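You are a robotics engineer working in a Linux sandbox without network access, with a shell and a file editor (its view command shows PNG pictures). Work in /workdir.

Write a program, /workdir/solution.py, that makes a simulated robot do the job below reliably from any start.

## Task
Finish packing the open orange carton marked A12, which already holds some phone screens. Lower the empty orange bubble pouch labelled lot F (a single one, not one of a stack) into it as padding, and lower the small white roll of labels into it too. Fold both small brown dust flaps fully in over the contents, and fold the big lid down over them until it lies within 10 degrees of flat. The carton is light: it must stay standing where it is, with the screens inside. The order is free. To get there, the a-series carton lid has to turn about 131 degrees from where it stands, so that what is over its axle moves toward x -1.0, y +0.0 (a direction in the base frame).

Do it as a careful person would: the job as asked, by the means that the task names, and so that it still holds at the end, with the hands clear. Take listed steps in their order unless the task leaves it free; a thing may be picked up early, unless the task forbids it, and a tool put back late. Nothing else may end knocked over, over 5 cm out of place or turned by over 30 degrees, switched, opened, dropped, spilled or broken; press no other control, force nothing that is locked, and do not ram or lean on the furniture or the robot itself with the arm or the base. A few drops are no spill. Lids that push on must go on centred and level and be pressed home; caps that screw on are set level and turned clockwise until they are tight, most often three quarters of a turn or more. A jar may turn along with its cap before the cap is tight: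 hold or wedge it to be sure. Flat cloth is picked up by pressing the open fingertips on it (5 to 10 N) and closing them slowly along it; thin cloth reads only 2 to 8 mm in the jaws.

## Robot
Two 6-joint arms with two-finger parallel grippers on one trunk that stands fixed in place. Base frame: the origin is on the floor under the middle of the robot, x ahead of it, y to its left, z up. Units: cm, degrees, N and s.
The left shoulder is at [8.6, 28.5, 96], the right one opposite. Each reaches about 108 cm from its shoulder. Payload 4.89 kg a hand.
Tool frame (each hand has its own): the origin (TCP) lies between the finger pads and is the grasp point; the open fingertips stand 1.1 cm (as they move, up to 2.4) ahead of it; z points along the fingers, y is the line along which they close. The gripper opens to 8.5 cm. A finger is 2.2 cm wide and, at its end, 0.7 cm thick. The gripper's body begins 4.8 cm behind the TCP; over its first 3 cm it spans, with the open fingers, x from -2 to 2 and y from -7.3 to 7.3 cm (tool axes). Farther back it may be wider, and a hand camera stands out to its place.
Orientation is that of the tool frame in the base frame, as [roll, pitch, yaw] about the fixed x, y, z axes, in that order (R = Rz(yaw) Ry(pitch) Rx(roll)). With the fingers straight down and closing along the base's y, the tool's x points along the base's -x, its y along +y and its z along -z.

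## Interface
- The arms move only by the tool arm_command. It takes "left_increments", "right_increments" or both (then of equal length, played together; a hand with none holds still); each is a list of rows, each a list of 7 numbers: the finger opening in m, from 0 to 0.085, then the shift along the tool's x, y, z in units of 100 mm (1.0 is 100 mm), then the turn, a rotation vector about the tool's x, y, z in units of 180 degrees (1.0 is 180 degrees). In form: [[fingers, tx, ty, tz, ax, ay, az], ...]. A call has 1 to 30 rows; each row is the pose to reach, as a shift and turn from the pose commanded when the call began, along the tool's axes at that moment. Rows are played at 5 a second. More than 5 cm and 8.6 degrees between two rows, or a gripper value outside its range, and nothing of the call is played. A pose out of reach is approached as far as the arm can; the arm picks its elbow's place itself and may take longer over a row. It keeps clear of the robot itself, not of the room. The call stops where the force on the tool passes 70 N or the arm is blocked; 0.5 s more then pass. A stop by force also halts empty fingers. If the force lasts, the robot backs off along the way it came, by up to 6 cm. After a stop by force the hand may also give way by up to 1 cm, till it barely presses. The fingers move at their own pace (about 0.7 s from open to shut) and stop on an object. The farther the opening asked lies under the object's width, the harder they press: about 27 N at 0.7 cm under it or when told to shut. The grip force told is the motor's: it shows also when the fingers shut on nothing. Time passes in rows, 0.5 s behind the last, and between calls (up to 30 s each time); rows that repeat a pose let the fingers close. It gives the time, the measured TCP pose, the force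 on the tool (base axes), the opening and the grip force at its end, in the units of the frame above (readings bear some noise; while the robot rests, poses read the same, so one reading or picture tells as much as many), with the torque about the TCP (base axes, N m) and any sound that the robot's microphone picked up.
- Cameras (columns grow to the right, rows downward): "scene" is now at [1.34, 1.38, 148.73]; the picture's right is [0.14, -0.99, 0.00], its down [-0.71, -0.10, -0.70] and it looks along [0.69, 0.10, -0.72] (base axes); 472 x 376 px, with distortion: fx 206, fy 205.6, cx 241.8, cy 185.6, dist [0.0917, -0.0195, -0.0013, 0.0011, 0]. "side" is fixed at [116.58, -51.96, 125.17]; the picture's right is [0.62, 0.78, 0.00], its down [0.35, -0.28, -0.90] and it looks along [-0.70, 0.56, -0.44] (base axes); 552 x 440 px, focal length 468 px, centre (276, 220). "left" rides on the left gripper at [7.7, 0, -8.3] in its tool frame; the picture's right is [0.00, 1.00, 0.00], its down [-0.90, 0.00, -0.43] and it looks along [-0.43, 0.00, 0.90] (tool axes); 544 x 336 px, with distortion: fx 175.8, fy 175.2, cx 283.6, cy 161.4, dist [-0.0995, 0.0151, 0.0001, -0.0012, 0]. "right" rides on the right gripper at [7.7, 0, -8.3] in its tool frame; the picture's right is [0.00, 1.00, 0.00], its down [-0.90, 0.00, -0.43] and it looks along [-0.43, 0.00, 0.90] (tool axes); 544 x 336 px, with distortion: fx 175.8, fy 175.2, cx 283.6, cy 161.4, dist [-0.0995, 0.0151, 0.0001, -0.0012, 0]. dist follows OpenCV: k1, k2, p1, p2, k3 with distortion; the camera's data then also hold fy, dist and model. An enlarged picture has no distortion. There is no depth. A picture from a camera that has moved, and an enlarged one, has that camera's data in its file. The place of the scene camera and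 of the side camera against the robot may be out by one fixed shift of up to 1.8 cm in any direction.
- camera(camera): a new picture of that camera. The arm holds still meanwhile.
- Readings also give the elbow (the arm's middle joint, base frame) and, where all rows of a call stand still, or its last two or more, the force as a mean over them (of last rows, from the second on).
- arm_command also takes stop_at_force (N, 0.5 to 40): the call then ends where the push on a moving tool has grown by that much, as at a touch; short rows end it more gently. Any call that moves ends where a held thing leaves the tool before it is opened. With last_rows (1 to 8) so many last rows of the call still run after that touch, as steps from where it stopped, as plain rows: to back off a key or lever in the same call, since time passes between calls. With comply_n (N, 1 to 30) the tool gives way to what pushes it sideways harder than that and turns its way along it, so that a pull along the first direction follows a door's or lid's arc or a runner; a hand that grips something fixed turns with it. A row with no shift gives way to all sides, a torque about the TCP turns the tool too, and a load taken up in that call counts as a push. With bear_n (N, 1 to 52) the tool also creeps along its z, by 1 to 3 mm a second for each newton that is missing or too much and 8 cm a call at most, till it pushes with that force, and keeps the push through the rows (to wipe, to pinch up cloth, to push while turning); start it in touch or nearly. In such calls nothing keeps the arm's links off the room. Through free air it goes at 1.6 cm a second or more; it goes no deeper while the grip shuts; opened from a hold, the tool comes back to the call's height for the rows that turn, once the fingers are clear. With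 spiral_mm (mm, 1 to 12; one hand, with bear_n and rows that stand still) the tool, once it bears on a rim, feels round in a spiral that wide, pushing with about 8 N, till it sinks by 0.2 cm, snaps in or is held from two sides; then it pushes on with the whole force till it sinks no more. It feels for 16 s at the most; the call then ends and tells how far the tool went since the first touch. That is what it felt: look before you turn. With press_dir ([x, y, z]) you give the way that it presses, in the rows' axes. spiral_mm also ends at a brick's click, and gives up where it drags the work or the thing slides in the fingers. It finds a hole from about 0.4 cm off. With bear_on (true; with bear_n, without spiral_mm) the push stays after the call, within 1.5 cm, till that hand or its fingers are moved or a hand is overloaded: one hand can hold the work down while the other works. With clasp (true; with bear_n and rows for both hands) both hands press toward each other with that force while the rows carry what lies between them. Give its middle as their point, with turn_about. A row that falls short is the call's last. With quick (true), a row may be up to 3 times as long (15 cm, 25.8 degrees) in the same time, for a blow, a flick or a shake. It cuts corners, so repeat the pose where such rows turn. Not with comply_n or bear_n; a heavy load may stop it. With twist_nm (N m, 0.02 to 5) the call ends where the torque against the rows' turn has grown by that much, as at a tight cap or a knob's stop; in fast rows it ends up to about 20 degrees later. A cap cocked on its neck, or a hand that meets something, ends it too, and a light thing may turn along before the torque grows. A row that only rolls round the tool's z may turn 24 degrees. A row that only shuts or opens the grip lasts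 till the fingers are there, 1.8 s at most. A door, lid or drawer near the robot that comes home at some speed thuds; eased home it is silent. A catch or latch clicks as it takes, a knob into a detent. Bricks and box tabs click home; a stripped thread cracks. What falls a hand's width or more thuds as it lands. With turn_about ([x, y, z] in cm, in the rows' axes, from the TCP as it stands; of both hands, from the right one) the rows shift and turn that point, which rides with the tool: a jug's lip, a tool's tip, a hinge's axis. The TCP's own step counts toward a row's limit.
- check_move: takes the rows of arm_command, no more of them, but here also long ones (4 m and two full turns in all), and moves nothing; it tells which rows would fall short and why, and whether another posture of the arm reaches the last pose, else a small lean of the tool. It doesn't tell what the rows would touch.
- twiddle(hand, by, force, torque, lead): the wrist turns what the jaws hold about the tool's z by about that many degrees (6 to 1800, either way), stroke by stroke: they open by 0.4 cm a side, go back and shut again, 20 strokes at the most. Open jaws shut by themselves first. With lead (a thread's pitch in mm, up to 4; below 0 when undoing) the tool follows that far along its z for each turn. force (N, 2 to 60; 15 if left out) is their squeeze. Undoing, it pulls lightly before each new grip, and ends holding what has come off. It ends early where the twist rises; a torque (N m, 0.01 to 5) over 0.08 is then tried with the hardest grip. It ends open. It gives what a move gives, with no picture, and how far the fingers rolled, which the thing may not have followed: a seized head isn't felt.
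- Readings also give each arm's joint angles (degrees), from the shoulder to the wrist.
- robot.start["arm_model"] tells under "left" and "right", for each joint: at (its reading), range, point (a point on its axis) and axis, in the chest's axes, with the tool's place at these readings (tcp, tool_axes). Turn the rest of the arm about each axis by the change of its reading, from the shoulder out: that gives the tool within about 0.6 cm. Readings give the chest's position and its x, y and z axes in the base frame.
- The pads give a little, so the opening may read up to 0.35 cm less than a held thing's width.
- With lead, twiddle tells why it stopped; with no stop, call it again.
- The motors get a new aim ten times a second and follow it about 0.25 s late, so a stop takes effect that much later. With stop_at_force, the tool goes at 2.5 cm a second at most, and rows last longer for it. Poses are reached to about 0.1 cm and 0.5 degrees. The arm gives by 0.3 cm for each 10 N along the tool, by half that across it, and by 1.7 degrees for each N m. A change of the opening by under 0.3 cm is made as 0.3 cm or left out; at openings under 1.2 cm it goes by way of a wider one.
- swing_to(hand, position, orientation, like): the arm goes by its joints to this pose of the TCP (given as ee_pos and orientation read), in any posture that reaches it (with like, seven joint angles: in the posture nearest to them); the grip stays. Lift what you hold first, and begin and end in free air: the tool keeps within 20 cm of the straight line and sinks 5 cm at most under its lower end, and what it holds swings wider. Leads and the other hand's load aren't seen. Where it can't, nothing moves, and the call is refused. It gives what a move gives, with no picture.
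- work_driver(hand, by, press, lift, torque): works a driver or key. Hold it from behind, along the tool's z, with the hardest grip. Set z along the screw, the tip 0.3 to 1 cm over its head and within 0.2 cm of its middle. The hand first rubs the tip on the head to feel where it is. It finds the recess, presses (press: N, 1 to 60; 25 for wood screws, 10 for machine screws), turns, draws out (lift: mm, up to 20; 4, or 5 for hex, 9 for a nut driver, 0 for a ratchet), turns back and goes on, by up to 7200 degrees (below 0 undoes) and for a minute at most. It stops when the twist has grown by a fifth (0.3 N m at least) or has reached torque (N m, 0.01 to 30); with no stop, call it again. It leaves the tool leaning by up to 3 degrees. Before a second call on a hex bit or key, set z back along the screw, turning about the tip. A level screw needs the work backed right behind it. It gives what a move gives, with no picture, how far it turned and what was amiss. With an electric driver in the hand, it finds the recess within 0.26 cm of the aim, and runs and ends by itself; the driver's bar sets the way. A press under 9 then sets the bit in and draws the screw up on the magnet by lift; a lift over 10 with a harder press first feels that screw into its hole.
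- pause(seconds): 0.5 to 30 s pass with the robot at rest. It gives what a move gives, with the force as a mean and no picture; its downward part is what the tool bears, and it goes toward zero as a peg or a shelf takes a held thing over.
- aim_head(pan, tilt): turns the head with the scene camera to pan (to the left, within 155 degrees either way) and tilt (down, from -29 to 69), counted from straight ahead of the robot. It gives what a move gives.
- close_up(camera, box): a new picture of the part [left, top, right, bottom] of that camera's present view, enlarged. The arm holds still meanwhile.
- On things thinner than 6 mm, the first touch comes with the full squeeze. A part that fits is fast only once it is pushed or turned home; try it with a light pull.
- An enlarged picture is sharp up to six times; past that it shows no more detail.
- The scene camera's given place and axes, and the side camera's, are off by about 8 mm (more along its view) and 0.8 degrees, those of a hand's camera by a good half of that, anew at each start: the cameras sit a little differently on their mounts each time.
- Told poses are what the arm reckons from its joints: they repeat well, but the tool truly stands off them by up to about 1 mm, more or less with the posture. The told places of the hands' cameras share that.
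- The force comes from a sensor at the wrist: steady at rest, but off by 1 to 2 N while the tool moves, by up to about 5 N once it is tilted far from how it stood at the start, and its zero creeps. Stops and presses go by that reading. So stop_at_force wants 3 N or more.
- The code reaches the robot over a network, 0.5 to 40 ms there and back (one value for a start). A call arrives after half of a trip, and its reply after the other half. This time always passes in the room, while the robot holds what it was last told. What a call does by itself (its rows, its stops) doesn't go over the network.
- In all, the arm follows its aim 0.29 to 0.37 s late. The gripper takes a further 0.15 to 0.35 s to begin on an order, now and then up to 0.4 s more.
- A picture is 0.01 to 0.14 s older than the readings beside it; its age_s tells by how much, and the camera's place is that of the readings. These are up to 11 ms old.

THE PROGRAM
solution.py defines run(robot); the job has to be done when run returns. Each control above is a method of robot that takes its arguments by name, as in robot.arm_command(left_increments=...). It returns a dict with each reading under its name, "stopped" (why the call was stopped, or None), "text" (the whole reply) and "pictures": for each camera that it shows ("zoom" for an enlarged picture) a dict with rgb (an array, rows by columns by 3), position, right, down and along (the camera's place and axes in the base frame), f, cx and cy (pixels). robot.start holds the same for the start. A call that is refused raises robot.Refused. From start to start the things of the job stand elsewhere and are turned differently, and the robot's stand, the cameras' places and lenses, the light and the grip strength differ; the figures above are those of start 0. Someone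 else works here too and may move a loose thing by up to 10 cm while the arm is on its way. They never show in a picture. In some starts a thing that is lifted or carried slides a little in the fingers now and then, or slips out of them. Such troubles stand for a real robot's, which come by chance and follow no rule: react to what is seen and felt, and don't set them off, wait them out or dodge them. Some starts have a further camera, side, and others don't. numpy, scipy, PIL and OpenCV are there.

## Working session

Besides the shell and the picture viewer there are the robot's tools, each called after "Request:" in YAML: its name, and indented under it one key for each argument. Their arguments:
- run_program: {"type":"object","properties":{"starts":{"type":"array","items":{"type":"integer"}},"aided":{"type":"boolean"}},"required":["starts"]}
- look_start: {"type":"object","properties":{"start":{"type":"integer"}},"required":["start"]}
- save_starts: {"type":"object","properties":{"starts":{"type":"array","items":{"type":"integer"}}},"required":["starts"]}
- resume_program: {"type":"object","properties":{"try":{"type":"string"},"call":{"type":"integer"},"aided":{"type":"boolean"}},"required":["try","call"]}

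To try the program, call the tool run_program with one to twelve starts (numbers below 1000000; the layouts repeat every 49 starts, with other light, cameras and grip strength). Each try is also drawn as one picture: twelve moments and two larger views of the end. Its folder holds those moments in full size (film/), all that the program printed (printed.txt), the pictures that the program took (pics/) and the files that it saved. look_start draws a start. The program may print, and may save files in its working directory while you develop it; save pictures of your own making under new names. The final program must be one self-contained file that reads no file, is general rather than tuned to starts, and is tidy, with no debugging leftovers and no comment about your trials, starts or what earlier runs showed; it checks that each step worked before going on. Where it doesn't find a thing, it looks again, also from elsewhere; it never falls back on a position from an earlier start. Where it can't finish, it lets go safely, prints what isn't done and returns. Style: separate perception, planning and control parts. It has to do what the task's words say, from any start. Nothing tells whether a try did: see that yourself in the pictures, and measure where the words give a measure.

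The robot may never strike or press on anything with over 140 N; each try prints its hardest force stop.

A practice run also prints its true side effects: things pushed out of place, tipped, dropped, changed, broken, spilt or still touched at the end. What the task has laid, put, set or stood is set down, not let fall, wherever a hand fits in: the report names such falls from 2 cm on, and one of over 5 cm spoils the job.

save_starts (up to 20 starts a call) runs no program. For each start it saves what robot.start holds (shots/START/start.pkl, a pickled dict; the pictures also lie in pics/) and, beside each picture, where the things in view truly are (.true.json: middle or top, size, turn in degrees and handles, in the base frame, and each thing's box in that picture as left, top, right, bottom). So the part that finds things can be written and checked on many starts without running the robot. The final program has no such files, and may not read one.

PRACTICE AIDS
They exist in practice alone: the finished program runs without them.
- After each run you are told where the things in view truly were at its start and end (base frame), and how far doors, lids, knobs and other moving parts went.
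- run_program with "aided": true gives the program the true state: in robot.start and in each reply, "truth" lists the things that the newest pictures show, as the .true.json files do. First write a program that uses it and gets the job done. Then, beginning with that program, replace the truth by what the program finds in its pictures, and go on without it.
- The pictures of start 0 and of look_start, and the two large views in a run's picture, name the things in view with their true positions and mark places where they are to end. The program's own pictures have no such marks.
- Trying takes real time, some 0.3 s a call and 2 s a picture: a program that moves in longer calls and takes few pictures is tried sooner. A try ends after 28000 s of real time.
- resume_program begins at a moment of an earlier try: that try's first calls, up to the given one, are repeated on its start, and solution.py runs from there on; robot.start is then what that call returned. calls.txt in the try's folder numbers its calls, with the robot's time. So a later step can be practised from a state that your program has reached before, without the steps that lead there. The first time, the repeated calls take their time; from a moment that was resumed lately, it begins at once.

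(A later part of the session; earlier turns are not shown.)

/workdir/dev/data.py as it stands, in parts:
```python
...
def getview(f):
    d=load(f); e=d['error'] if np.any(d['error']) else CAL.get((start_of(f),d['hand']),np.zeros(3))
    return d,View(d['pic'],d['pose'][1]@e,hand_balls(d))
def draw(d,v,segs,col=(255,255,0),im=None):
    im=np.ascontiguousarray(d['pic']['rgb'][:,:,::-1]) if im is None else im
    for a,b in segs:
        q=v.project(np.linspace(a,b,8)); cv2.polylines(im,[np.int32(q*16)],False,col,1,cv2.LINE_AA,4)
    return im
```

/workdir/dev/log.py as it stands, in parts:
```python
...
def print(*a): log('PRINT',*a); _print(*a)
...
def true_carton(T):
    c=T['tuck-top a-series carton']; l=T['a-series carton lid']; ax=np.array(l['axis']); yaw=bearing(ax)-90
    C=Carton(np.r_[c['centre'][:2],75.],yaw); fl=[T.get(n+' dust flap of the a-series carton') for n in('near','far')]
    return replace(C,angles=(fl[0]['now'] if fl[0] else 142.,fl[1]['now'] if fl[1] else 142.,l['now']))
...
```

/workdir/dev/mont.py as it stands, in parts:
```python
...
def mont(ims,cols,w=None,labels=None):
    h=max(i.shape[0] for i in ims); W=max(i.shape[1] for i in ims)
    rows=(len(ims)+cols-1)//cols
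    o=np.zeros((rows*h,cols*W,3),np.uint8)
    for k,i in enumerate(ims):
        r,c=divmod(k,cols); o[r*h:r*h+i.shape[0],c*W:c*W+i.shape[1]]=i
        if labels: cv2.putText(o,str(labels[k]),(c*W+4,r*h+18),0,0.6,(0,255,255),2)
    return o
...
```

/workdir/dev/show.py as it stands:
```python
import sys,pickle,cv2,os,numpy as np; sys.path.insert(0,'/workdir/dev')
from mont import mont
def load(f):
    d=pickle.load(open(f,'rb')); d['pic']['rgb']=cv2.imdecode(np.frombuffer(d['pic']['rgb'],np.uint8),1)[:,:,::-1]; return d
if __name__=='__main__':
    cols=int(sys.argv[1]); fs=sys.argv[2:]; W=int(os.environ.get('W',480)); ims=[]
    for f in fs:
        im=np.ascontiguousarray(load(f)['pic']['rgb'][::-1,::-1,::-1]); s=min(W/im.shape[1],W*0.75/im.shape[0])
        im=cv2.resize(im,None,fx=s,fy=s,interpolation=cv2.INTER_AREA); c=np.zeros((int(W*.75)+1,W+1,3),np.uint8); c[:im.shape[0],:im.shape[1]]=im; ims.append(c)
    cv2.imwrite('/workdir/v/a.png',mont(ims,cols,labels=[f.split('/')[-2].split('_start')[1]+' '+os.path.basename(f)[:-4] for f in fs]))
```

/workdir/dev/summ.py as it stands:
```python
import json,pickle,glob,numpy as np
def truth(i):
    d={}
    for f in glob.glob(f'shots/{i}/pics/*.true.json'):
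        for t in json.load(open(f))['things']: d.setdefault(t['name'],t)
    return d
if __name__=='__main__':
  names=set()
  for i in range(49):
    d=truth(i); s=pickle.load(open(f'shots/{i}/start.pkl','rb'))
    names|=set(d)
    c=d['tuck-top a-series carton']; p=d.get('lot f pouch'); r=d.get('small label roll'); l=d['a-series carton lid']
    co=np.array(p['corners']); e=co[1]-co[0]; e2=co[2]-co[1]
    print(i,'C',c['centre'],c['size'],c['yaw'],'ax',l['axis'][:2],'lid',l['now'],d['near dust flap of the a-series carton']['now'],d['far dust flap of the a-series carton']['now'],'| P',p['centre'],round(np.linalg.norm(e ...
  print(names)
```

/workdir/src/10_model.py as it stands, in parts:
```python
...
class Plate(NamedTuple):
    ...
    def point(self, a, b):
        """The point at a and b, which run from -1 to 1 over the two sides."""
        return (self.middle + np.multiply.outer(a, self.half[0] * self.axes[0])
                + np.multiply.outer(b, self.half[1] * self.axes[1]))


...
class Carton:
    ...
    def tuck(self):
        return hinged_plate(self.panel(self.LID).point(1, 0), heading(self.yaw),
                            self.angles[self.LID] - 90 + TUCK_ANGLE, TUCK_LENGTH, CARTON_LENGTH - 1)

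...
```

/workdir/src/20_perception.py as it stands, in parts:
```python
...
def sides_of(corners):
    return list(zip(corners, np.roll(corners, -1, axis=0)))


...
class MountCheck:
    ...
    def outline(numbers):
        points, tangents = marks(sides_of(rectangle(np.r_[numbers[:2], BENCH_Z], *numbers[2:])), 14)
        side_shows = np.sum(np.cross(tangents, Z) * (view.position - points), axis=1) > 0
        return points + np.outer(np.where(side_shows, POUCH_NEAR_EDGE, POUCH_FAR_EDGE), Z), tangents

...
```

```bash
cd /workdir; grep -h " carton " runs/02[0-2]_start*/log.txt runs/018*/log.txt | grep ERR | sed -E 's/^(\[[0-9]+ [0-9]+s\]) carton (left|right) \[[^]]*\] [-0-9.]+ (\[[^]]*\]) (\[[^]]*\]) ERR.*(\[[^]]*\])$/\1 \3 \5/' | paste - - | head -70
```

```text
[8 17s] [143. 138. 149.] [142.1, 142.1, 135.4]	[11 23s] [149. 144. 136.] [142.1, 142.1, 135.4]
[29 54s] [143. 144. 135.] [142.1, 142.1, 135.4]	[48 94s] [146. 145. 135.] [142.1, 142.1, 135.5]
[67 126s] [143. 144. 135.] [142.1, 142.1, 135.5]	[97 175s] [148. 143. 137.] [142.1, 142.1, 135.5]
[138 246s] [142. 145. 134.] [142.2, 142.2, 135.6]	[8 17s] [143. 144. 136.] [142.1, 142.1, 135.4]
[11 24s] [141. 141. 133.] [142.1, 142.1, 135.4]	[28 57s] [142. 141. 131.] [142.1, 142.1, 135.4]
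[47 100s] [142. 141. 130.] [142.1, 142.1, 135.4]	[66 133s] [141. 141. 131.] [142.1, 142.1, 135.4]
[96 183s] [141. 142. 132.] [142.1, 142.1, 135.4]	[120 216s] [141. 141. 132.] [142.1, 142.1, 135.4]
[144 249s] [142. 141. 131.] [142.1, 142.1, 135.4]	[172 303s] [141. 142. 133.] [142.1, 142.1, 135.4]
[8 16s] [136. 145. 134.] [142.1, 142.1, 135.4]	[14 29s] [146. 140. 132.] [142.1, 142.1, 135.4]
[32 74s] [147. 138. 132.] [142.1, 142.1, 135.5]	[57 136s] [147. 136. 131.] [142.1, 142.1, 135.5]
[84 199s] [148. 135. 131.] [142.1, 142.1, 135.5]	[108 264s] [146. 147. 138.] [142.1, 142.1, 136.2]
[118 293s] [ -6. 146. 138.] [-5.0, 142.2, 136.5]	[129 328s] [ -4.  -3. 137.] [-5.0, -5.0, 136.7]
[140 356s] [-4. -3.  5.] [-5.0, -5.0, 4.1]	[8 16s] [139. 143. 138.] [142.1, 142.1, 135.4]
[11 23s] [141. 141. 132.] [142.1, 142.1, 135.4]	[36 83s] [142. 141. 130.] [142.1, 142.1, 135.4]
[53 119s] [142. 141. 132.] [142.1, 142.1, 135.4]	[74 167s] [141. 142. 131.] [142.1, 142.1, 135.4]
[94 212s] [140. 143. 132.] [142.2, 142.2, 136.1]	[104 239s] [ -3. 141. 141.] [-5.0, 142.3, 136.3]
[114 266s] [ -3.  -3. 137.] [-5.0, -5.0, 136.6]	[125 298s] [-3. -3.  5.] [-5.0, -5.0, 4.1]
[8 16s] [145. 140. 153.] [142.1, 142.1, 135.4]	[11 22s] [143. 143. 148.] [142.1, 142.1, 135.4]
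[26 58s] [140. 145. 143.] [142.1, 142.1, 135.4]	[47 109s] [149. 144. 132.] [142.1, 142.1, 135.4]
[66 152s] [145. 145. 135.] [142.2, 142.2, 135.6]	[76 176s] [ -5. 142. 132.] [-5.0, 142.2, 135.9]
[86 199s] [ -4.  -4. 129.] [-5.0, -5.0, 136.1]	[97 226s] [-4. -4.  6.] [-5.0, -5.0, 4.1]
[8 16s] [145. 143. 142.] [142.1, 142.1, 135.4]	[11 22s] [140. 142. 133.] [142.1, 142.1, 135.4]
[29 70s] [143. 138. 120.] [142.1, 142.1, 135.5]	[66 172s] [142. 142. 129.] [142.2, 142.2, 135.6]
[76 195s] [ -3. 142. 141.] [-5.0, 142.3, 135.9]	[86 219s] [ -2.  -2. 136.] [-5.0, -5.0, 136.1]
[95 247s] [-2. -2.  5.] [-5.0, -5.0, 4.2]	[8 16s] [145. 140. 135.] [142.1, 142.1, 135.4]
[19 45s] [143. 141. 133.] [142.1, 142.1, 135.4]	[50 133s] [143. 140. 133.] [142.1, 142.1, 135.5]
[122 381s] [144. 140. 132.] [142.2, 142.2, 135.6]	[133 417s] [ -2. 138. 134.] [-5.0, 142.3, 135.9]
[144 451s] [ -4.  -5. 134.] [-5.0, -5.0, 136.2]	[156 493s] [-4. -5.  5.] [-5.0, -5.0, 4.1]
[8 18s] [142. 146. 136.] [142.1, 142.1, 135.4]	[11 27s] [145. 142. 134.] [142.1, 142.1, 135.4]
[27 67s] [144. 142. 135.] [142.1, 142.1, 135.4]	[59 160s] [145. 143. 135.] [142.2, 142.2, 135.7]
[69 191s] [ -3. 136. 135.] [-5.0, 142.3, 135.9]	[79 220s] [ -4.  -3. 135.] [-5.0, -5.0, 136.2]
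[90 253s] [-4. -3.  5.] [-5.0, -5.0, 4.1]	[8 16s] [144. 144. 143.] [142.1, 142.1, 135.4]
[11 22s] [144. 144. 131.] [142.1, 142.1, 135.4]	[38 96s] [143. 144. 122.] [142.1, 142.1, 135.5]
[66 163s] [142. 139. 122.] [142.2, 142.2, 135.6]	[79 200s] [ -3. 141. 111.] [-5.0, 142.3, 135.9]
[89 225s] [ -3.  -3. 111.] [-5.0, -5.0, 136.1]	[108 269s] [-3. -3. -5.] [-5.0, -5.0, 144.5]
[117 298s] [-3. -3.  4.] [-5.0, -5.0, 4.1]	[8 17s] [142. 141. 137.] [142.1, 142.1, 135.4]
[11 24s] [143. 144. 133.] [142.1, 142.1, 135.4]	[28 70s] [142. 145. 131.] [142.1, 142.1, 135.4]
[50 127s] [142. 144. 134.] [142.1, 142.1, 135.6]	[60 151s] [ -3. 142. 139.] [-5.0, 142.2, 135.9]
[70 176s] [ -3.  -3. 137.] [-5.0, -5.0, 136.1]	[81 204s] [-3. -3.  4.] [-5.0, -5.0, 4.2]
[8 18s] [144. 139. 137.] [142.1, 142.1, 135.4]	[11 24s] [144. 147. 131.] [142.1, 142.1, 135.4]
[27 60s] [143. 142. 129.] [142.1, 142.1, 135.4]	[58 139s] [144. 142. 129.] [142.1, 142.1, 135.6]
[68 164s] [ -4. 141. 140.] [-5.0, 142.2, 135.9]	[78 187s] [ -2.  -2. 137.] [-5.0, -5.0, 136.1]
[89 216s] [-2. -2.  5.] [-5.0, -5.0, 4.1]	[8 16s] [136. 144. 134.] [142.1, 142.1, 135.4]
[11 23s] [147. 141. 132.] [142.1, 142.1, 135.4]	[8 17s] [144. 144. 141.] [142.1, 142.1, 135.4]
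[11 23s] [147. 144. 135.] [142.1, 142.1, 135.4]	[41 93s] [141. 143. 136.] [142.1, 142.1, 135.4]
[69 159s] [142. 143. 136.] [142.2, 142.2, 135.7]	[82 196s] [ -4. 141. 143.] [-5.0, 142.3, 136.0]
[92 221s] [ -3.  -4. 137.] [-5.0, -5.0, 136.3]	[101 250s] [-3. -4.  4.] [-5.0, -5.0, 4.1]
[8 14s] [139. 141. 134.] [142.1, 142.1, 135.4]	[19 44s] [140. 141. 134.] [142.1, 142.1, 135.4]
[49 112s] [141. 143. 134.] [142.1, 142.1, 135.5]	[99 274s] [142. 143. 134.] [142.2, 142.2, 135.6]
[110 310s] [ -2. 143. 134.] [-5.0, 142.3, 135.9]	[121 345s] [ -2.  -3. 135.] [-5.0, -5.0, 136.2]
[133 385s] [-2. -3.  4.] [-5.0, -5.0, 4.1]	
```

```bash
cd /workdir; cat dev/t_near.py; cat dev/build.sh; cat dev/mont.py; W=520 python3 dev/show.py 3 runs/022_start1033/v0{3,7}_carton.pkl runs/022_start1033/v1{2,3,4,5}_carton.pkl
```

```text
exec(open('dev/data.py').read())
runs=sys.argv[2] if sys.argv[2:] else '*'
rng=np.random.default_rng(0)
for f in files(sys.argv[1],runs):
    d,v=getview(f); A=d['alltruth']; T=true_carton(A); o=[short(f),d['hand'][0]+('' if (start_of(f),d['hand']) in CAL or np.any(d['error']) else '?')]
    if sys.argv[1]=='carton':
        g=Carton(T.middle+np.r_[rng.normal(size=2)*.5,0],T.yaw+rng.normal(),tuple(140. if a>90 else 0. for a in T.angles)); C=find_carton(v,g)
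        o+=[SCORE[0],C and (C.middle-T.middle)[:2],C and f"{wrap(C.yaw-T.yaw):.1f}",C and np.round(np.array(C.angles)-T.angles),C and np.round(np.array([panel_angle(v,C,k) for k in range(3)])-T.angles),np.round(T.angles)]
    elif sys.argv[1]=='roll':
        R0=true_roll(A).middle; r=find_roll(v,square_around(R0,12),T.plates()); o+=[f'{SCORE[0]:.2f}',r and (r.middle-R0)[:2]]
    else:
        P0=true_pouch(A); p=find_pouch(v,square_around(P0.middle,12),T.plates()); o+=[np.array(SCORE[0]),p and (p.middle-P0.middle)[:2],p and f"{wrap(2*(p.yaw-P0.yaw))/2:.1f}",np.round(P0.middle-v.position)]
    print(*o,flush=True)
#!/bin/bash
cd /workdir; cat src/*.py "$@" > solution.py; python3 -c "import ast;ast.parse(open('solution.py').read())"; wc -l solution.py
import sys,pickle,numpy as np,cv2
def mont(ims,cols,w=None,labels=None):
    h=max(i.shape[0] for i in ims); W=max(i.shape[1] for i in ims)
    rows=(len(ims)+cols-1)//cols
    o=np.zeros((rows*h,cols*W,3),np.uint8)
    for k,i in enumerate(ims):
        r,c=divmod(k,cols); o[r*h:r*h+i.shape[0],c*W:c*W+i.shape[1]]=i
        if labels: cv2.putText(o,str(labels[k]),(c*W+4,r*h+18),0,0.6,(0,255,255),2)
    return o
if __name__=='__main__':
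    cam=sys.argv[1]; ids=[int(a) for a in sys.argv[3:]]
    ims=[pickle.load(open(f'shots/{i}/start.pkl','rb'))['pictures'][cam]['rgb'][:,:,::-1] for i in ids]
    cv2.imwrite(sys.argv[2],mont(ims,3,labels=ids))
```

View /workdir/v/a.png

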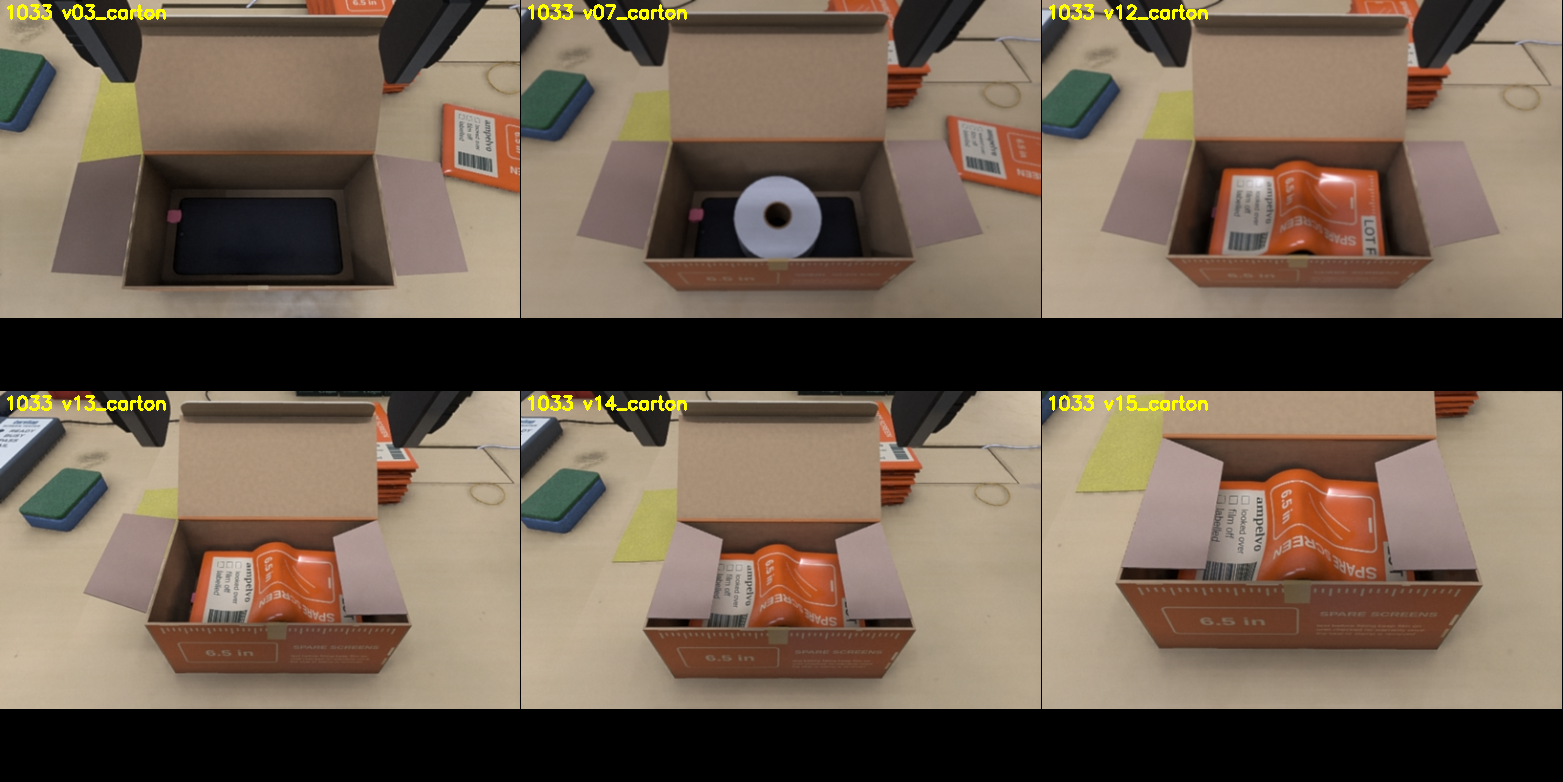

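```bash
cd /workdir; cat src/30_planning.py
```

```text
# ======================================================================================
# Planning
# ======================================================================================

TRANSIT_GAP, WORK_GAP = 2.0, 0.4      # between the hand and the carton or the roll
FIXTURE_GAP, ARM_GAP, LINK_GAP = 2.5, 3.0, 1.5
LINK_FLOOR = BENCH_Z + 6.5            # the links stay above the clutter
AMPLE = 2.0                           # more room than this makes a plan no better
AIRSPACE = np.array([[25, -68, BENCH_Z + 13], [97, 60, BENCH_Z + 50]])    # for detours
HOVER, DESCENT = 10.0, 12.0
PINCH_OPENING, POUCH_RELEASE, SLIDE_OPENING = 7.0, 5.0, 4.5
SLIDE_COST = 3.0
TILTS = range(-45, 46, 5)
NO_LOAD = np.zeros((0, 4))


def placed(balls, P, R):
    """Balls of the tool frame at n poses, as (n, m, 4)."""
    middles = np.einsum("nij,mj->nmi", R, balls[:, :3]) + P[:, None]
    return np.dstack([middles, np.broadcast_to(balls[:, 3], middles.shape[:2])])


def gap_to_balls(balls, others):
    gaps = np.full(len(balls), np.inf)
    for x, y, z, radius in others:
        distance = np.sqrt((balls[..., 0] - x) ** 2 + (balls[..., 1] - y) ** 2 + (balls[..., 2] - z) ** 2)
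        gaps = np.minimum(gaps, (distance - balls[..., 3]).min(axis=1) - radius)
    return gaps


def gap_to_plates(balls, plates):
    gaps = [(plate.distance(balls[..., :3]) - balls[..., 3]).min(axis=1) for plate in plates]
    return np.min(gaps + [np.full(len(balls), np.inf)], axis=0)


def in_tool_frame(balls, pose):
    return np.c_[(balls[:, :3] - pose.p) @ pose.R, balls[:, 3]]


class Space:
    """The room that one arm, with a given opening and load, has among the known things."""

    def __init__(self, arm, world, opening, load=NO_LOAD, fingers=None):
        self.arm, self.world, self.body, self.load = arm, world, body_balls(opening), load
        self.fingers = finger_balls(opening) if fingers is None else fingers
        others = [world.fixtures + [0, 0, 0, FIXTURE_GAP]]
        for other, pose in world.hands.items():
            if other.name != arm.name:
                P, R = pose.p[None], pose.R[None]
                others += [balls[0] + [0, 0, 0, ARM_GAP]
                           for balls in (other.links(P, R)[0], placed(GRIPPER_HULL, P, R))]
        self.obstacles = np.vstack(others)

    def room(self, poses, gap=TRANSIT_GAP, touched=None):
        """For each pose the least spare distance; below zero it cannot be taken.

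        touched names a thing that the fingers are to meet there.
        """
        P = np.reshape([pose.p for pose in poses], (-1, 3))
        R = np.reshape([pose.R for pose in poses], (-1, 3, 3))
        links, slack = self.arm.links(P, R)
        room = np.minimum(slack - 0.5, (links[..., 2] - links[..., 3]).min(axis=1) - LINK_FLOOR)
        alive = np.flatnonzero(room > -5)
        P, R, links = P[alive], R[alive], links[alive]
        body = placed(self.body, P, R)
        ends = placed(np.vstack([self.fingers, self.load]), P, R)
        hand = np.concatenate([body, ends], axis=1)
        weight = TRANSIT_GAP / gap if gap > WORK_GAP else 3.0
        limits = [room[alive], gap_to_balls(np.concatenate([links, hand], axis=1), self.obstacles),
                  2 * ((body[..., 2] - body[..., 3]).min(axis=1) - BENCH_Z - 1.0)]
        if gap > WORK_GAP:
            limits.append((ends[..., 2] - ends[..., 3]).min(axis=1) - BENCH_Z - gap)
        if self.world.carton is not None:
            plates = self.world.carton.plates()
            limits += [gap_to_plates(links, plates) - LINK_GAP, weight * (gap_to_plates(hand, plates) - gap)]
        if self.world.roll is not None and touched != ROLL:
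            limits.append(weight * (gap_to_balls(hand, roll_balls(self.world.roll.middle)) - gap))
        room[alive] = np.min(limits, axis=0)
        return room

    def rooms(self, paths, touched=None):
        """The least room along each of several working paths, which begin in free air."""
        rooms = self.room([path[0] for path in paths])
        for step in range(1, len(paths[0])):
            alive = np.flatnonzero(rooms >= 0)
            rooms[alive] = np.minimum(rooms[alive], self.room([paths[i][step] for i in alive], WORK_GAP, touched))
        return rooms


class Router:
    """Finds a free path for one arm between two poses, as its corners."""

    def __init__(self, space, start, goal):
        self.space, self.arm, self.start, self.goal = space, space.arm, start, goal
        self.tolerance = np.minimum(space.room([start, goal]), 0) - 0.1
        behind = min(start.p[0], goal.p[0]) - 3 if len(space.load) else AIRSPACE[0, 0]
        self.airspace = np.array([[behind, *AIRSPACE[0, 1:]], AIRSPACE[1]])

    def route(self):
        return self.by_waypoints() or self.by_trees()

    def free_part(self, a, b):
        """The poses from a toward b that can be taken, and whether they reach b."""
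        path = self.arm.between(a, b)
        near = np.array([[np.linalg.norm(pose.p - end.p) < 6 for end in (self.start, self.goal)] for pose in path])
        free = self.space.room(path) >= (near * self.tolerance).min(axis=1)
        return (path, True) if free.all() else (path[:np.argmin(free)], False)

    def waypoints(self):
        ends = self.start, self.goal
        shifts = [Z * rise - X * back for rise in (0, 5, 10, 16) for back in (0, 8)][1:]
        poses = [end.moved(shift) for end in ends for shift in shifts]
        poses += [end.moved(-end.R[:, 2] * back) for end in ends for back in (5, 10)]
        halfway = self.arm.between(*ends)
        turns = [self.start.R, self.goal.R, halfway[len(halfway) // 2].R, hand_axes(0)]
        poses += [Pose(np.array([x, y, z], float), R) for x in (40, 52, 62, 72) for y in range(-45, 46, 15)
                  for z in (97, 107) for R in turns]
        return [pose for pose, room in zip(poses, self.space.room(poses))
                if room > 0.3 and pose.p[0] > self.airspace[0, 0]]

    def by_waypoints(self):
        """A short path over set waypoints (A*), or None."""
        nodes = [self.start, self.goal] + self.waypoints()

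        def length(i, j):
            return np.linalg.norm(nodes[i].p - nodes[j].p) + 0.08 * angle_between(nodes[i].R, nodes[j].R) + 4

        to_go = [0 if i == 1 else length(i, 1) for i in range(len(nodes))]
        paths, queue, tries = {}, [(to_go[0], 0.0, 0, None)], 0
        while queue and 1 not in paths and tries < 1000:
            _, spent, node, parent = heapq.heappop(queue)
            tries += node not in paths
            if node in paths or parent is not None and not self.free_part(nodes[parent], nodes[node])[1]:
                continue
            paths[node] = [] if parent is None else paths[parent] + [nodes[node]]
            for other in set(range(len(nodes))) - set(paths):
                cost = spent + length(node, other)
                heapq.heappush(queue, (cost + 1.3 * to_go[other], cost, other, node))
        return paths.get(1)

    def by_trees(self):
        """A path through a narrow place, from random trees grown at both ends, or None."""
        random, scale = np.random.default_rng(0), np.array([1, 1, 1, 17, 17, 0.12])

        def spot(pose):
            lean, yaw = self.arm.lean_and_yaw(pose)
            return np.r_[pose.p, lean[:2], yaw] * scale

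        def grow(tree, target):
            path = min(tree, key=lambda branch, aim=spot(target): np.linalg.norm(branch[0] - aim))[1]
            part, whole = self.free_part(path[-1], target)
            if part:
                tree.append((spot(part[-1]), path + part[-1:]))
            return whole if part else None

        trees = [[(spot(end), [end])] for end in (self.start, self.goal)]
        for count in range(1500):
            tree, other = trees[count % 2], trees[1 - count % 2]
            *p, roll, pitch, yaw = (tree[random.integers(len(tree))][0] + random.normal(size=6) * 7) / scale
            R = Rotation.from_rotvec([roll, pitch, 0]).as_matrix() @ hand_axes(yaw)
            if grow(tree, Pose(np.clip(p, *self.airspace), R)) is not None and grow(other, tree[-1][1][-1]):
                return self.shortened(trees[0][-1][1] + trees[1][-1][1][-2::-1])
        return None

    def shortened(self, path):
        if len(path) == 1:
            return []
        skip = next((i for i in range(len(path) - 1, 1, -1) if self.free_part(path[0], path[i])[1]), 1)
        return [path[skip]] + self.shortened(path[skip:])


class Grasp(NamedTuple):
    cost: float
    arm: Arm
    tilt: float
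    approach: list      # from the hovering pose to the grasp
    lifted: Pose


class Placing(NamedTuple):
    cost: float
    arm: Arm
    tilt: float
    lowering: list      # from over the carton to where the thing should touch down


class Transfer(NamedTuple):
    cost: float
    grasp: Grasp
    placing: Placing


class Slide(NamedTuple):
    """One way to slide a thing over the bench under the fingertips."""
    cost: float
    arm: Arm
    hover: Pose
    touch: Pose
    shift: np.ndarray
    lift: np.ndarray


def tightness(room):
    return 3 * (AMPLE - min(room, AMPLE))


def distrust(world, pose):
    """A cost for holding the hand as it was held when something went wrong near by."""
    return sum(2.0 for mishap in world.mishaps
               if np.linalg.norm(mishap.p - pose.p) < 20 and angle_between(mishap.R, pose.R) < 15)


def cheapest(plans):
    return min(filter(None, plans), key=lambda plan: plan.cost, default=None)


def fingertips_on(point, R, opening):
    """The pose in which the lowest edge of the fingertips lies on point."""
    edge = [PAD_HALF_WIDTH * np.clip(-6 * R[2, 0], -1, 1), 0, fingertip_reach(opening)]
    return Pose(point - R @ edge, R)


def roll_hold(base, R):
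    return Pose(base + Z * (ROLL_HEIGHT / 2 + 0.6), R)


def roll_grasps(arm, world, tilts):
    """The open fingers come down beside the roll's middle, where they have room, and slide to it."""
    keys = list(itertools.product(range(-180, 180, 20), tilts, (1, -1)))
    paths = []
    for yaw, tilt, side in keys:
        grasp = roll_hold(world.roll.middle, hand_axes(yaw, tilt))
        beside = grasp.moved(-side * 3.2 * heading(yaw))
        away = -grasp.R[:, 2] if side * tilt > 0 else Z
        paths.append([beside.moved(away * HOVER), beside.moved(away * HOVER / 2), beside, grasp,
                      grasp.moved(Z * 3.5 - side * 1.5 * heading(yaw))])
    rooms = Space(arm, world, OPEN).rooms(paths, touched=ROLL)
    for (yaw, tilt, side), path, room in zip(keys, paths, rooms):
        if room >= 0:
            twist = abs(wrap(yaw - arm.azimuth(path[0].p)))
            cost = tightness(room) + 0.04 * abs(tilt - 10) + 0.01 * twist + (side < 0)
            yield Grasp(cost + distrust(world, path[0]), arm, tilt, path[:-1], path[-1])


def pouch_grasps(arm, world, tilts):
    """The fingers come down on the pouch's middle and will close along its length."""
    keys = list(itertools.product((-90, 90), tilts))
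    top = world.pouch.middle + Z * POUCH_HEIGHT
    pinches = [fingertips_on(top, hand_axes(world.pouch.yaw + quarter, tilt), PINCH_OPENING)
               for quarter, tilt in keys]
    paths = [[pinch.moved(Z * up) for up in (HOVER, HOVER / 2, 0)] for pinch in pinches]
    rooms = Space(arm, world, PINCH_OPENING).rooms(paths)
    for (_, tilt), path, room in zip(keys, paths, rooms):
        if room >= 0:
            cost = tightness(room) + 0.25 * max(0, abs(tilt) - 20) + (tilt < 0)
            yield Grasp(cost + distrust(world, path[0]), arm, tilt, path, path[0])


def placings(arm, world, thing):
    """Ways down into the carton with the fingers closing along it, the roll's on the screens."""
    carton = world.carton
    if thing == ROLL:
        leeway = (0, -10, 10, 180, 170, 190), range(-25, 26, 5), (0, -1, 1, -2, 2)
    else:
        leeway = (0, 180), range(-15, 16, 5), (0, -1, 1)
    keys = list(itertools.product(range(-25, 36, 5), *leeway))
    paths = []
    for tilt, yaw, side, along in keys:
        R = hand_axes(carton.yaw + yaw, tilt, side)
        spot = carton.middle + along * heading(carton.yaw + 90) + Z * (SCREENS_Z - BENCH_Z)
        if thing == ROLL:
            rest = roll_hold(spot + Z * 0.85 * ROLL_RADIUS * abs(R[2, 1]), R)    # leaning, it lands on its edge
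        else:
            rest = fingertips_on(spot + Z * (ROLL_HEIGHT + POUCH_HEIGHT), R, 1.0)
        paths.append([rest.moved(Z * up) for up in np.linspace(DESCENT, -0.4, 6)])
    rooms = Space(arm, replace(world, roll=None), OPEN if thing == ROLL else POUCH_RELEASE).rooms(paths)
    for (tilt, yaw, side, along), path, room in zip(keys, paths, rooms):
        if room >= 0:
            cost = tightness(room) + abs(side) * (0.2 if thing == ROLL else 0.1) + abs(along) + (yaw % 180 != 0)
            yield Placing(cost + distrust(world, path[0]), arm, tilt, path[:-1] + [path[-1].moved(Z * 0.4)])


def transfers(world, thing, ways_in):
    """Grasps with placings that keep the thing level, or nearly so."""
    grasps, most_lean = (roll_grasps, 25) if thing == ROLL else (pouch_grasps, 15)
    for arm in world.hands:
        mine = [placing for placing in ways_in if placing.arm is arm]
        tilts = [tilt for tilt in TILTS if any(abs(tilt - placing.tilt) <= most_lean for placing in mine)]
        for grasp in grasps(arm, world, tilts) if tilts else ():
            for placing in mine:
                lean = abs(placing.tilt - grasp.tilt)
                if lean <= most_lean:
                    yield Transfer(grasp.cost + placing.cost + 0.5 * lean, grasp, placing)


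def shifted(world, thing, shift):
    item = getattr(world, thing)
    return replace(world, **{thing: replace(item, middle=item.middle + shift)})


def slides(world, thing, shift, along):
    """The hand comes and goes from straight above or, under something, along its fingers."""
    item = getattr(world, thing)
    top = item.middle + along * heading(item.yaw) + Z * (ROLL_HEIGHT if thing == ROLL else POUCH_HEIGHT)
    keys = list(itertools.product(range(-180, 180, 15), range(-60, 61, 5), (False, True)))
    paths = []
    for yaw, tilt, slanted in keys:
        touch = fingertips_on(top, hand_axes(yaw, tilt), SLIDE_OPENING)
        away = -touch.R[:, 2] if slanted else Z
        stations = [away * HOVER, away * HOVER / 2, *chain(np.array([0 * Z, shift]), 4.0), shift + away * 4]
        paths.append([touch.moved(station) for station in stations])
    for arm in world.hands:
        rooms = Space(arm, world, SLIDE_OPENING).rooms(paths, touched=thing)
        for (_, tilt, slanted), path, room in zip(keys, paths, rooms):
            if room >= 0:
                cost = tightness(room) / 2 + 0.03 * abs(tilt) + 0.5 * (tilt < 0) + 0.2 * slanted + 0.2 * abs(along)
                yield Slide(cost + distrust(world, path[0]), arm, path[0], path[2], shift, path[-1].p - path[-2].p)


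def plan_slide(world, thing, shift):
    best = cheapest(slides(world, thing, shift, 0))
    if thing == POUCH and (best is None or best.cost > 3.5):
        return cheapest([best, *slides(world, thing, shift, 4.5), *slides(world, thing, shift, -4.5)])
    return best


def free_ways(world, thing):
    """Ways of one or two legs, nearest end first, that keep a thing on the bench and off the others."""
    outline = footprint(thing, getattr(world, thing))
    hull = cv2.convexHull(np.float32([point[:2] for point in world.bench]))
    others = [world.carton.footprint()] + [footprint(name, getattr(world, name))
                                           for name in (ROLL, POUCH) if name != thing and getattr(world, name)]

    def depths(polygon, shift):
        return [cv2.pointPolygonTest(polygon, point[:2].tolist(), True) for point in outline + shift]

    def gap(shift):
        return min(-max(depths(np.float32(other[:, :2]), shift)) for other in others)

    least = min(1.5, gap(0) - 0.2)
    grid = np.arange(-21.0, 22.0, 3.0)
    for end in sorted((X * x + Y * y for x in grid for y in grid if 0 < np.hypot(x, y) < 22), key=np.linalg.norm):
        if min(depths(hull, end)) > -1.5 and gap(end) > 1.5:
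            ways = [legs for legs in ([end], [end * Y, end * X], [end * X, end * Y])
                    if all(gap(shift) > least for shift in chain(np.cumsum([0 * Z, *legs], axis=0), 2.0))]
            yield from ways[:1]


def plan_packing(world, thing, may_slide=True):
    """The best Transfer; or a Slide, where the thing is much easier to take after it; or None."""
    ways_in = [placing for arm in world.hands for placing in placings(arm, world, thing)]
    ways_in = [cheapest(group) for _, group in itertools.groupby(
        sorted(ways_in, key=lambda way: (way.arm.name, way.tilt)), key=lambda way: (way.arm.name, way.tilt))]
    if not ways_in:
        return None
    best = cheapest(transfers(world, thing, ways_in))
    least = best.cost if best else np.inf
    for legs in free_ways(world, thing) if may_slide else ():
        effort = SLIDE_COST * len(legs) + 0.15 * np.linalg.norm(sum(legs))
        if effort + cheapest(ways_in).cost + 2 > least:
            continue
        transfer = cheapest(transfers(shifted(world, thing, sum(legs)), thing, ways_in))
        if transfer and effort + transfer.cost < least:
            steps = [plan_slide(shifted(world, thing, sum(legs[:i])), thing, leg) for i, leg in enumerate(legs)]
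            cost = effort + transfer.cost + sum(step.cost for step in steps) if all(steps) else np.inf
            if cost < least:
                best, least = steps[0], cost
    return best


class Look(NamedTuple):
    cost: float
    arm: Arm
    pose: Pose


def camera_pose(position, yaw, slant):
    """The tool pose that puts its camera at position and sees, clear of the fingers, a sight line
    that runs toward yaw and slant degrees off straight down."""
    R = hand_axes(yaw, slant - 13)
    return Pose(position - R @ CAMERA_AT, R)


def looks(world, now, target, distance, slant, yaw=None):
    """Poses that show target; now holds the arms' present poses."""
    keys = list(itertools.product(range(-180, 180, 30), (slant - 12, slant, slant + 12), (1, 1.25)))
    poses = []
    for toward, lean, scale in keys:
        sight = np.sin(np.radians(lean)) * heading(toward) - np.cos(np.radians(lean)) * Z
        poses.append(camera_pose(target - scale * distance * sight, toward, lean))
    for arm in world.hands:
        for (toward, lean, scale), pose, room in zip(keys, poses, Space(arm, world, OPEN).room(poses)):
            if room >= 0:
                cost = (tightness(room) + 0.15 * abs(lean - slant) + 6 * (scale - 1)
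                        + 0.04 * np.linalg.norm(pose.p - now[arm].p) + 0.01 * angle_between(pose.R, now[arm].R))
                cost += 0 if yaw is None else 0.04 * abs(wrap(toward - yaw))
                yield Look(cost + distrust(world, pose), arm, pose)


class Fold(NamedTuple):
    """One way to push a panel shut with a finger."""
    cost: float
    arm: Arm
    opening: float
    hover: Pose
    sweep: list         # from behind the open panel to just over the shut one


def against(carton, index, along, finger, R):
    """For n orientations, the poses that lay a finger (balls) on a panel's outer side, near its tip."""
    plate = carton.panel(index)
    if carton.angles[index] > 90:       # it leans out, and the finger meets its edge as if it stood up
        upright = carton.with_angle(index, 90).panel(index)
        plate = upright._replace(middle=upright.middle + plate.point(1, 0) - upright.point(1, 0))
    overlap = 1.5 if index == Carton.LID else 1.2
    tip = np.array([0, finger[:, 1].mean(), (finger[:, 2] + finger[:, 3]).max()])
    P = plate.point(1 - overlap / plate.half[0], along) - R @ tip
    balls = placed(finger, P, R)
    local = plate.local(balls[..., :3])
    reach = balls[..., 3] ** 2 - np.sum(np.maximum(np.abs(local[..., :2]) - plate.half[:2], 0) ** 2, axis=-1)
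    offset = np.where(reach > 0, np.sqrt(np.abs(reach)) + plate.half[2] - local[..., 2], -np.inf).max(axis=1)
    return [Pose(p + shift * plate.axes[2], axes) for p, shift, axes in zip(P, offset, R)]


def folds(arm, world, index, along, side):
    """Pushes with the shut fingers (side 0) or, to reach farther, with one of the open ones."""
    carton, start = world.carton, world.carton.angles[index]
    opening = OPEN * abs(side)
    fingers = finger_balls(opening)
    finger, idle = fingers[fingers[:, 1] * side >= 0], fingers[fingers[:, 1] * side < 0]
    leans = [(0, 0)] + list(itertools.product((12, 24, 36), range(0, 360, 30)))
    keys = list(itertools.product(range(0, 360, 45), leans))
    R = np.array([turn(heading(toward), lean) @ hand_axes(carton.yaw + yaw) for yaw, (lean, toward) in keys])
    back = 1.5 * carton.with_angle(index, min(start, 90)).panel(index).axes[2]
    descents = [[pose.moved(back + Z * up) for up in (6.5, 4, 2, 0)]
                for pose in against(carton, index, along, finger, R)]
    rooms = Space(arm, world, opening).rooms(descents)
    rooms = np.minimum(rooms, 20 * (0.97 - R[:, :, 2] @ carton.panel(index).axes[2]))
    sweeps = [descent[-1:] for descent in descents]
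    for angle in np.linspace(start, 12, int(abs(start - 12) / 8) + 2):
        alive, turned = np.flatnonzero(rooms >= 0), carton.with_angle(index, angle)
        poses = against(turned, index, along, finger, R[alive])
        space = Space(arm, replace(world, carton=turned), opening, fingers=idle)
        rooms[alive] = np.minimum(rooms[alive], space.room(poses, WORK_GAP))
        for i, pose in zip(alive, poses):
            sweeps[i].append(pose)
    for (yaw, (lean, _)), room, descent, sweep in zip(keys, rooms, descents, sweeps):
        if room >= 0:
            cost = (tightness(room) + 0.05 * lean + (yaw % 90 != 0) + 6 * abs(along) + 3 * abs(side)
                    + 0.01 * angle_between(world.hands[arm].R, descent[0].R))
            yield Fold(cost + distrust(world, descent[0]), arm, opening, descent[0], sweep)


def plan_fold(world, index):
    best = None
    for side, along in itertools.product((0, 1, -1), (0, -0.35, 0.35)):
        for arm in world.hands:
            if best is None or best.cost > 6 * abs(along) + 3 * abs(side) + 1:
                best = cheapest([*folds(arm, world, index, along, side), best])
    return best
```

```bash
cd /workdir; cat dev/data.py; cat src/40_control.py
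```

```text
import sys,pickle,glob,time,os; sys.path.insert(0,'dev')
exec(open('src/10_model.py').read()+open('src/20_perception.py').read())
from show import load
from mont import mont
from summ import truth as shot_truth
np.set_printoptions(precision=2,suppress=True,linewidth=170)
_l=open('dev/log.py').read(); exec(_l[_l.index('def true_carton'):_l.index('def brief')])
def files(tag,runs='*'): return sorted(glob.glob(f'runs/{runs}/v*_{tag}.pkl'))
def short(f): return f.split('/')[1].replace('_start','/')+'/'+os.path.basename(f)[1:3]
def hand_balls(d):
    p,R=d['pose']; b=np.vstack([finger_balls(d['width']),body_balls(d['width'])]); return np.c_[b[:,:3]@R.T+p,b[:,3]]
CAL=pickle.load(open('dev/cal.pkl','rb')) if os.path.exists('dev/cal.pkl') else {}
def start_of(f): return int(f.split('_start')[1].split('/')[0])
def getview(f):
    d=load(f); e=d['error'] if np.any(d['error']) else CAL.get((start_of(f),d['hand']),np.zeros(3))
    return d,View(d['pic'],d['pose'][1]@e,hand_balls(d))
def draw(d,v,segs,col=(255,255,0),im=None):
    im=np.ascontiguousarray(d['pic']['rgb'][:,:,::-1]) if im is None else im
    for a,b in segs:
        q=v.project(np.linspace(a,b,8)); cv2.polylines(im,[np.int32(q*16)],False,col,1,cv2.LINE_AA,4)
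    return im


# ======================================================================================
# Control
# ======================================================================================


class Setback(Exception):
    """A step did not go as planned."""


class Hand:
    """One arm with its gripper and its camera.

    trail holds the last pose in free air or, under load, all of them since the thing was lifted.
    """

    def __init__(self, robot, name):
        self.robot, self.name = robot, name
        self.arm = Arm(name, robot.start)
        self.opening = OPEN
        self.load = NO_LOAD
        self.note(robot.start)
        self.trail = [self.pose]
        self.mount = MountCheck(robot.start["pictures"][name], self.pose)

    def note(self, reply):
        R = Rotation.from_euler("xyz", reply[f"{self.name}_orientation"], degrees=True).as_matrix()
        self.pose = Pose(np.array(reply[f"{self.name}_ee_pos"]), R)
        self.width = reply[f"{self.name}_width"]
        self.force = np.array(reply[f"{self.name}_ft_force"])
        return reply

    def play(self, poses, openings=None, **options):
        """Sends one row for each pose. Returns why the robot stopped, or None."""
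        openings = [self.opening] * len(poses) if openings is None else openings
        for first in range(0, len(poses), 30):
            p, R = self.pose
            rows = [[opening / 100, *R.T @ (pose.p - p) / 10, *Rotation.from_matrix(R.T @ pose.R).as_rotvec() / np.pi]
                    for pose, opening in zip(poses[first:first + 30], openings[first:])]
            try:
                reply = self.note(self.robot.arm_command(
                    **{f"{self.name}_increments": np.array(rows).tolist()}, **options))
            except self.robot.Refused as refusal:
                raise Setback(f"the robot refused a move: {refusal}") from refusal
            self.opening = openings[first + len(rows) - 1]
            if reply["stopped"]:
                return reply["stopped"]
        return None

    def move(self, *corners, step=2.5):
        """Moves through free air, and makes sure that it has arrived."""
        stopped = self.play(self.arm.along([self.pose, *corners], step, 2.5 * step)[1:])
        if stopped or np.linalg.norm(self.pose.p - corners[-1].p) > 1.0:
            raise Setback(stopped or "the hand did not reach its pose")

    def move_clear(self, pose, step=2.5):
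        """Moves to a pose in free air that it can come back to."""
        self.move(pose, step=step)
        self.trail = (self.trail if len(self.load) else []) + [pose]

    def feel(self, *corners, force=4.5, step=0.4):
        """Moves slowly and ends at a touch. Tells whether there was one."""
        stopped = self.play(self.arm.along([self.pose, *corners], step, 2.0)[1:], stop_at_force=force)
        if stopped and "force" not in stopped:
            raise Setback(stopped)
        return bool(stopped)

    def set_fingers(self, opening, rows=1):
        openings = np.linspace(self.opening, opening, rows + 1)[1:].tolist()
        self.play([self.pose] * (rows + 1), openings + [opening])

    def grips(self):
        """Whether something keeps the fingers from the opening asked."""
        self.set_fingers(self.opening)
        return self.width > self.opening + 0.3

    def lift(self, load, pose):
        """Raises what the fingers have shut on; load gives its balls in the base frame."""
        self.load, self.trail = in_tool_frame(load, self.pose), [pose]
        self.move(pose, step=1.5)

    def release(self, opening):
        self.set_fingers(opening, rows=4)
        self.load = NO_LOAD

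    def bear(self, poses, force, openings=None):
        """Presses down with force all through the poses."""
        stopped = self.play(poses, openings, bear_n=force, press_dir=(-Z @ self.pose.R).tolist())
        if stopped:
            raise Setback(stopped)

    def pinch(self):
        """Gathers what lies under the fingertips; the hand draws back as they swing forward."""
        openings = np.linspace(self.opening, 0, 13)[1:]
        forward = self.pose.R[:, 2] * [1, 1, 0]
        self.bear([self.pose.moved((fingertip_reach(self.opening) - fingertip_reach(opening)) * forward)
                   for opening in openings], 7, openings.tolist())
        self.set_fingers(0)

    def view(self, around=None):
        """A new picture, enlarged around the given points."""
        picture = self.robot.camera(camera=self.name)["pictures"][self.name]
        if self.width > OPEN - 0.1:
            self.mount.add(picture)
        shift = self.pose.R @ self.mount.error
        balls = placed(np.vstack([finger_balls(self.width), body_balls(self.width)]),
                       self.pose.p[None], self.pose.R[None])[0]
        box = None if around is None else View(picture, shift).box_around(around)
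        if box:
            picture = self.robot.close_up(camera=self.name, box=box)["pictures"]["zoom"]
        return View(picture, shift, balls)
```

```bash
cd /workdir; cat > dev/t_lidov.py <<'E'
exec(open('dev/data.py').read())
ims=[]
for f in sys.argv[1:]:
    d,v=getview(f); T=true_carton(d['alltruth'])
    d['pic']['rgb']=d['pic']['rgb'].copy()
    tk=T.tuck(); 
    im=np.ascontiguousarray(d['pic']['rgb'][:,:,::-1]); raw=im.copy()
    im=draw(d,v,sides_of(T.outline(2)),im=im)
    im=draw(d,v,[tk.point(np.array([1,1]),np.array([-.9,.9]))],(0,0,255),im)
    print(im.shape)
    h=im.shape[0]
    ims.append(np.vstack([raw[::-1,::-1][:h//2],im[::-1,::-1][:h//2]]))
cv2.imwrite('v/a.png',mont(ims,2))
E
python3 dev/t_lidov.py runs/022_start1033/v0{3,7}_carton.pkl runs/022_start1033/v1{3,4}_carton.pkl
```

```text
(333, 544, 3)
(333, 544, 3)
(333, 544, 3)
(333, 544, 3)
```

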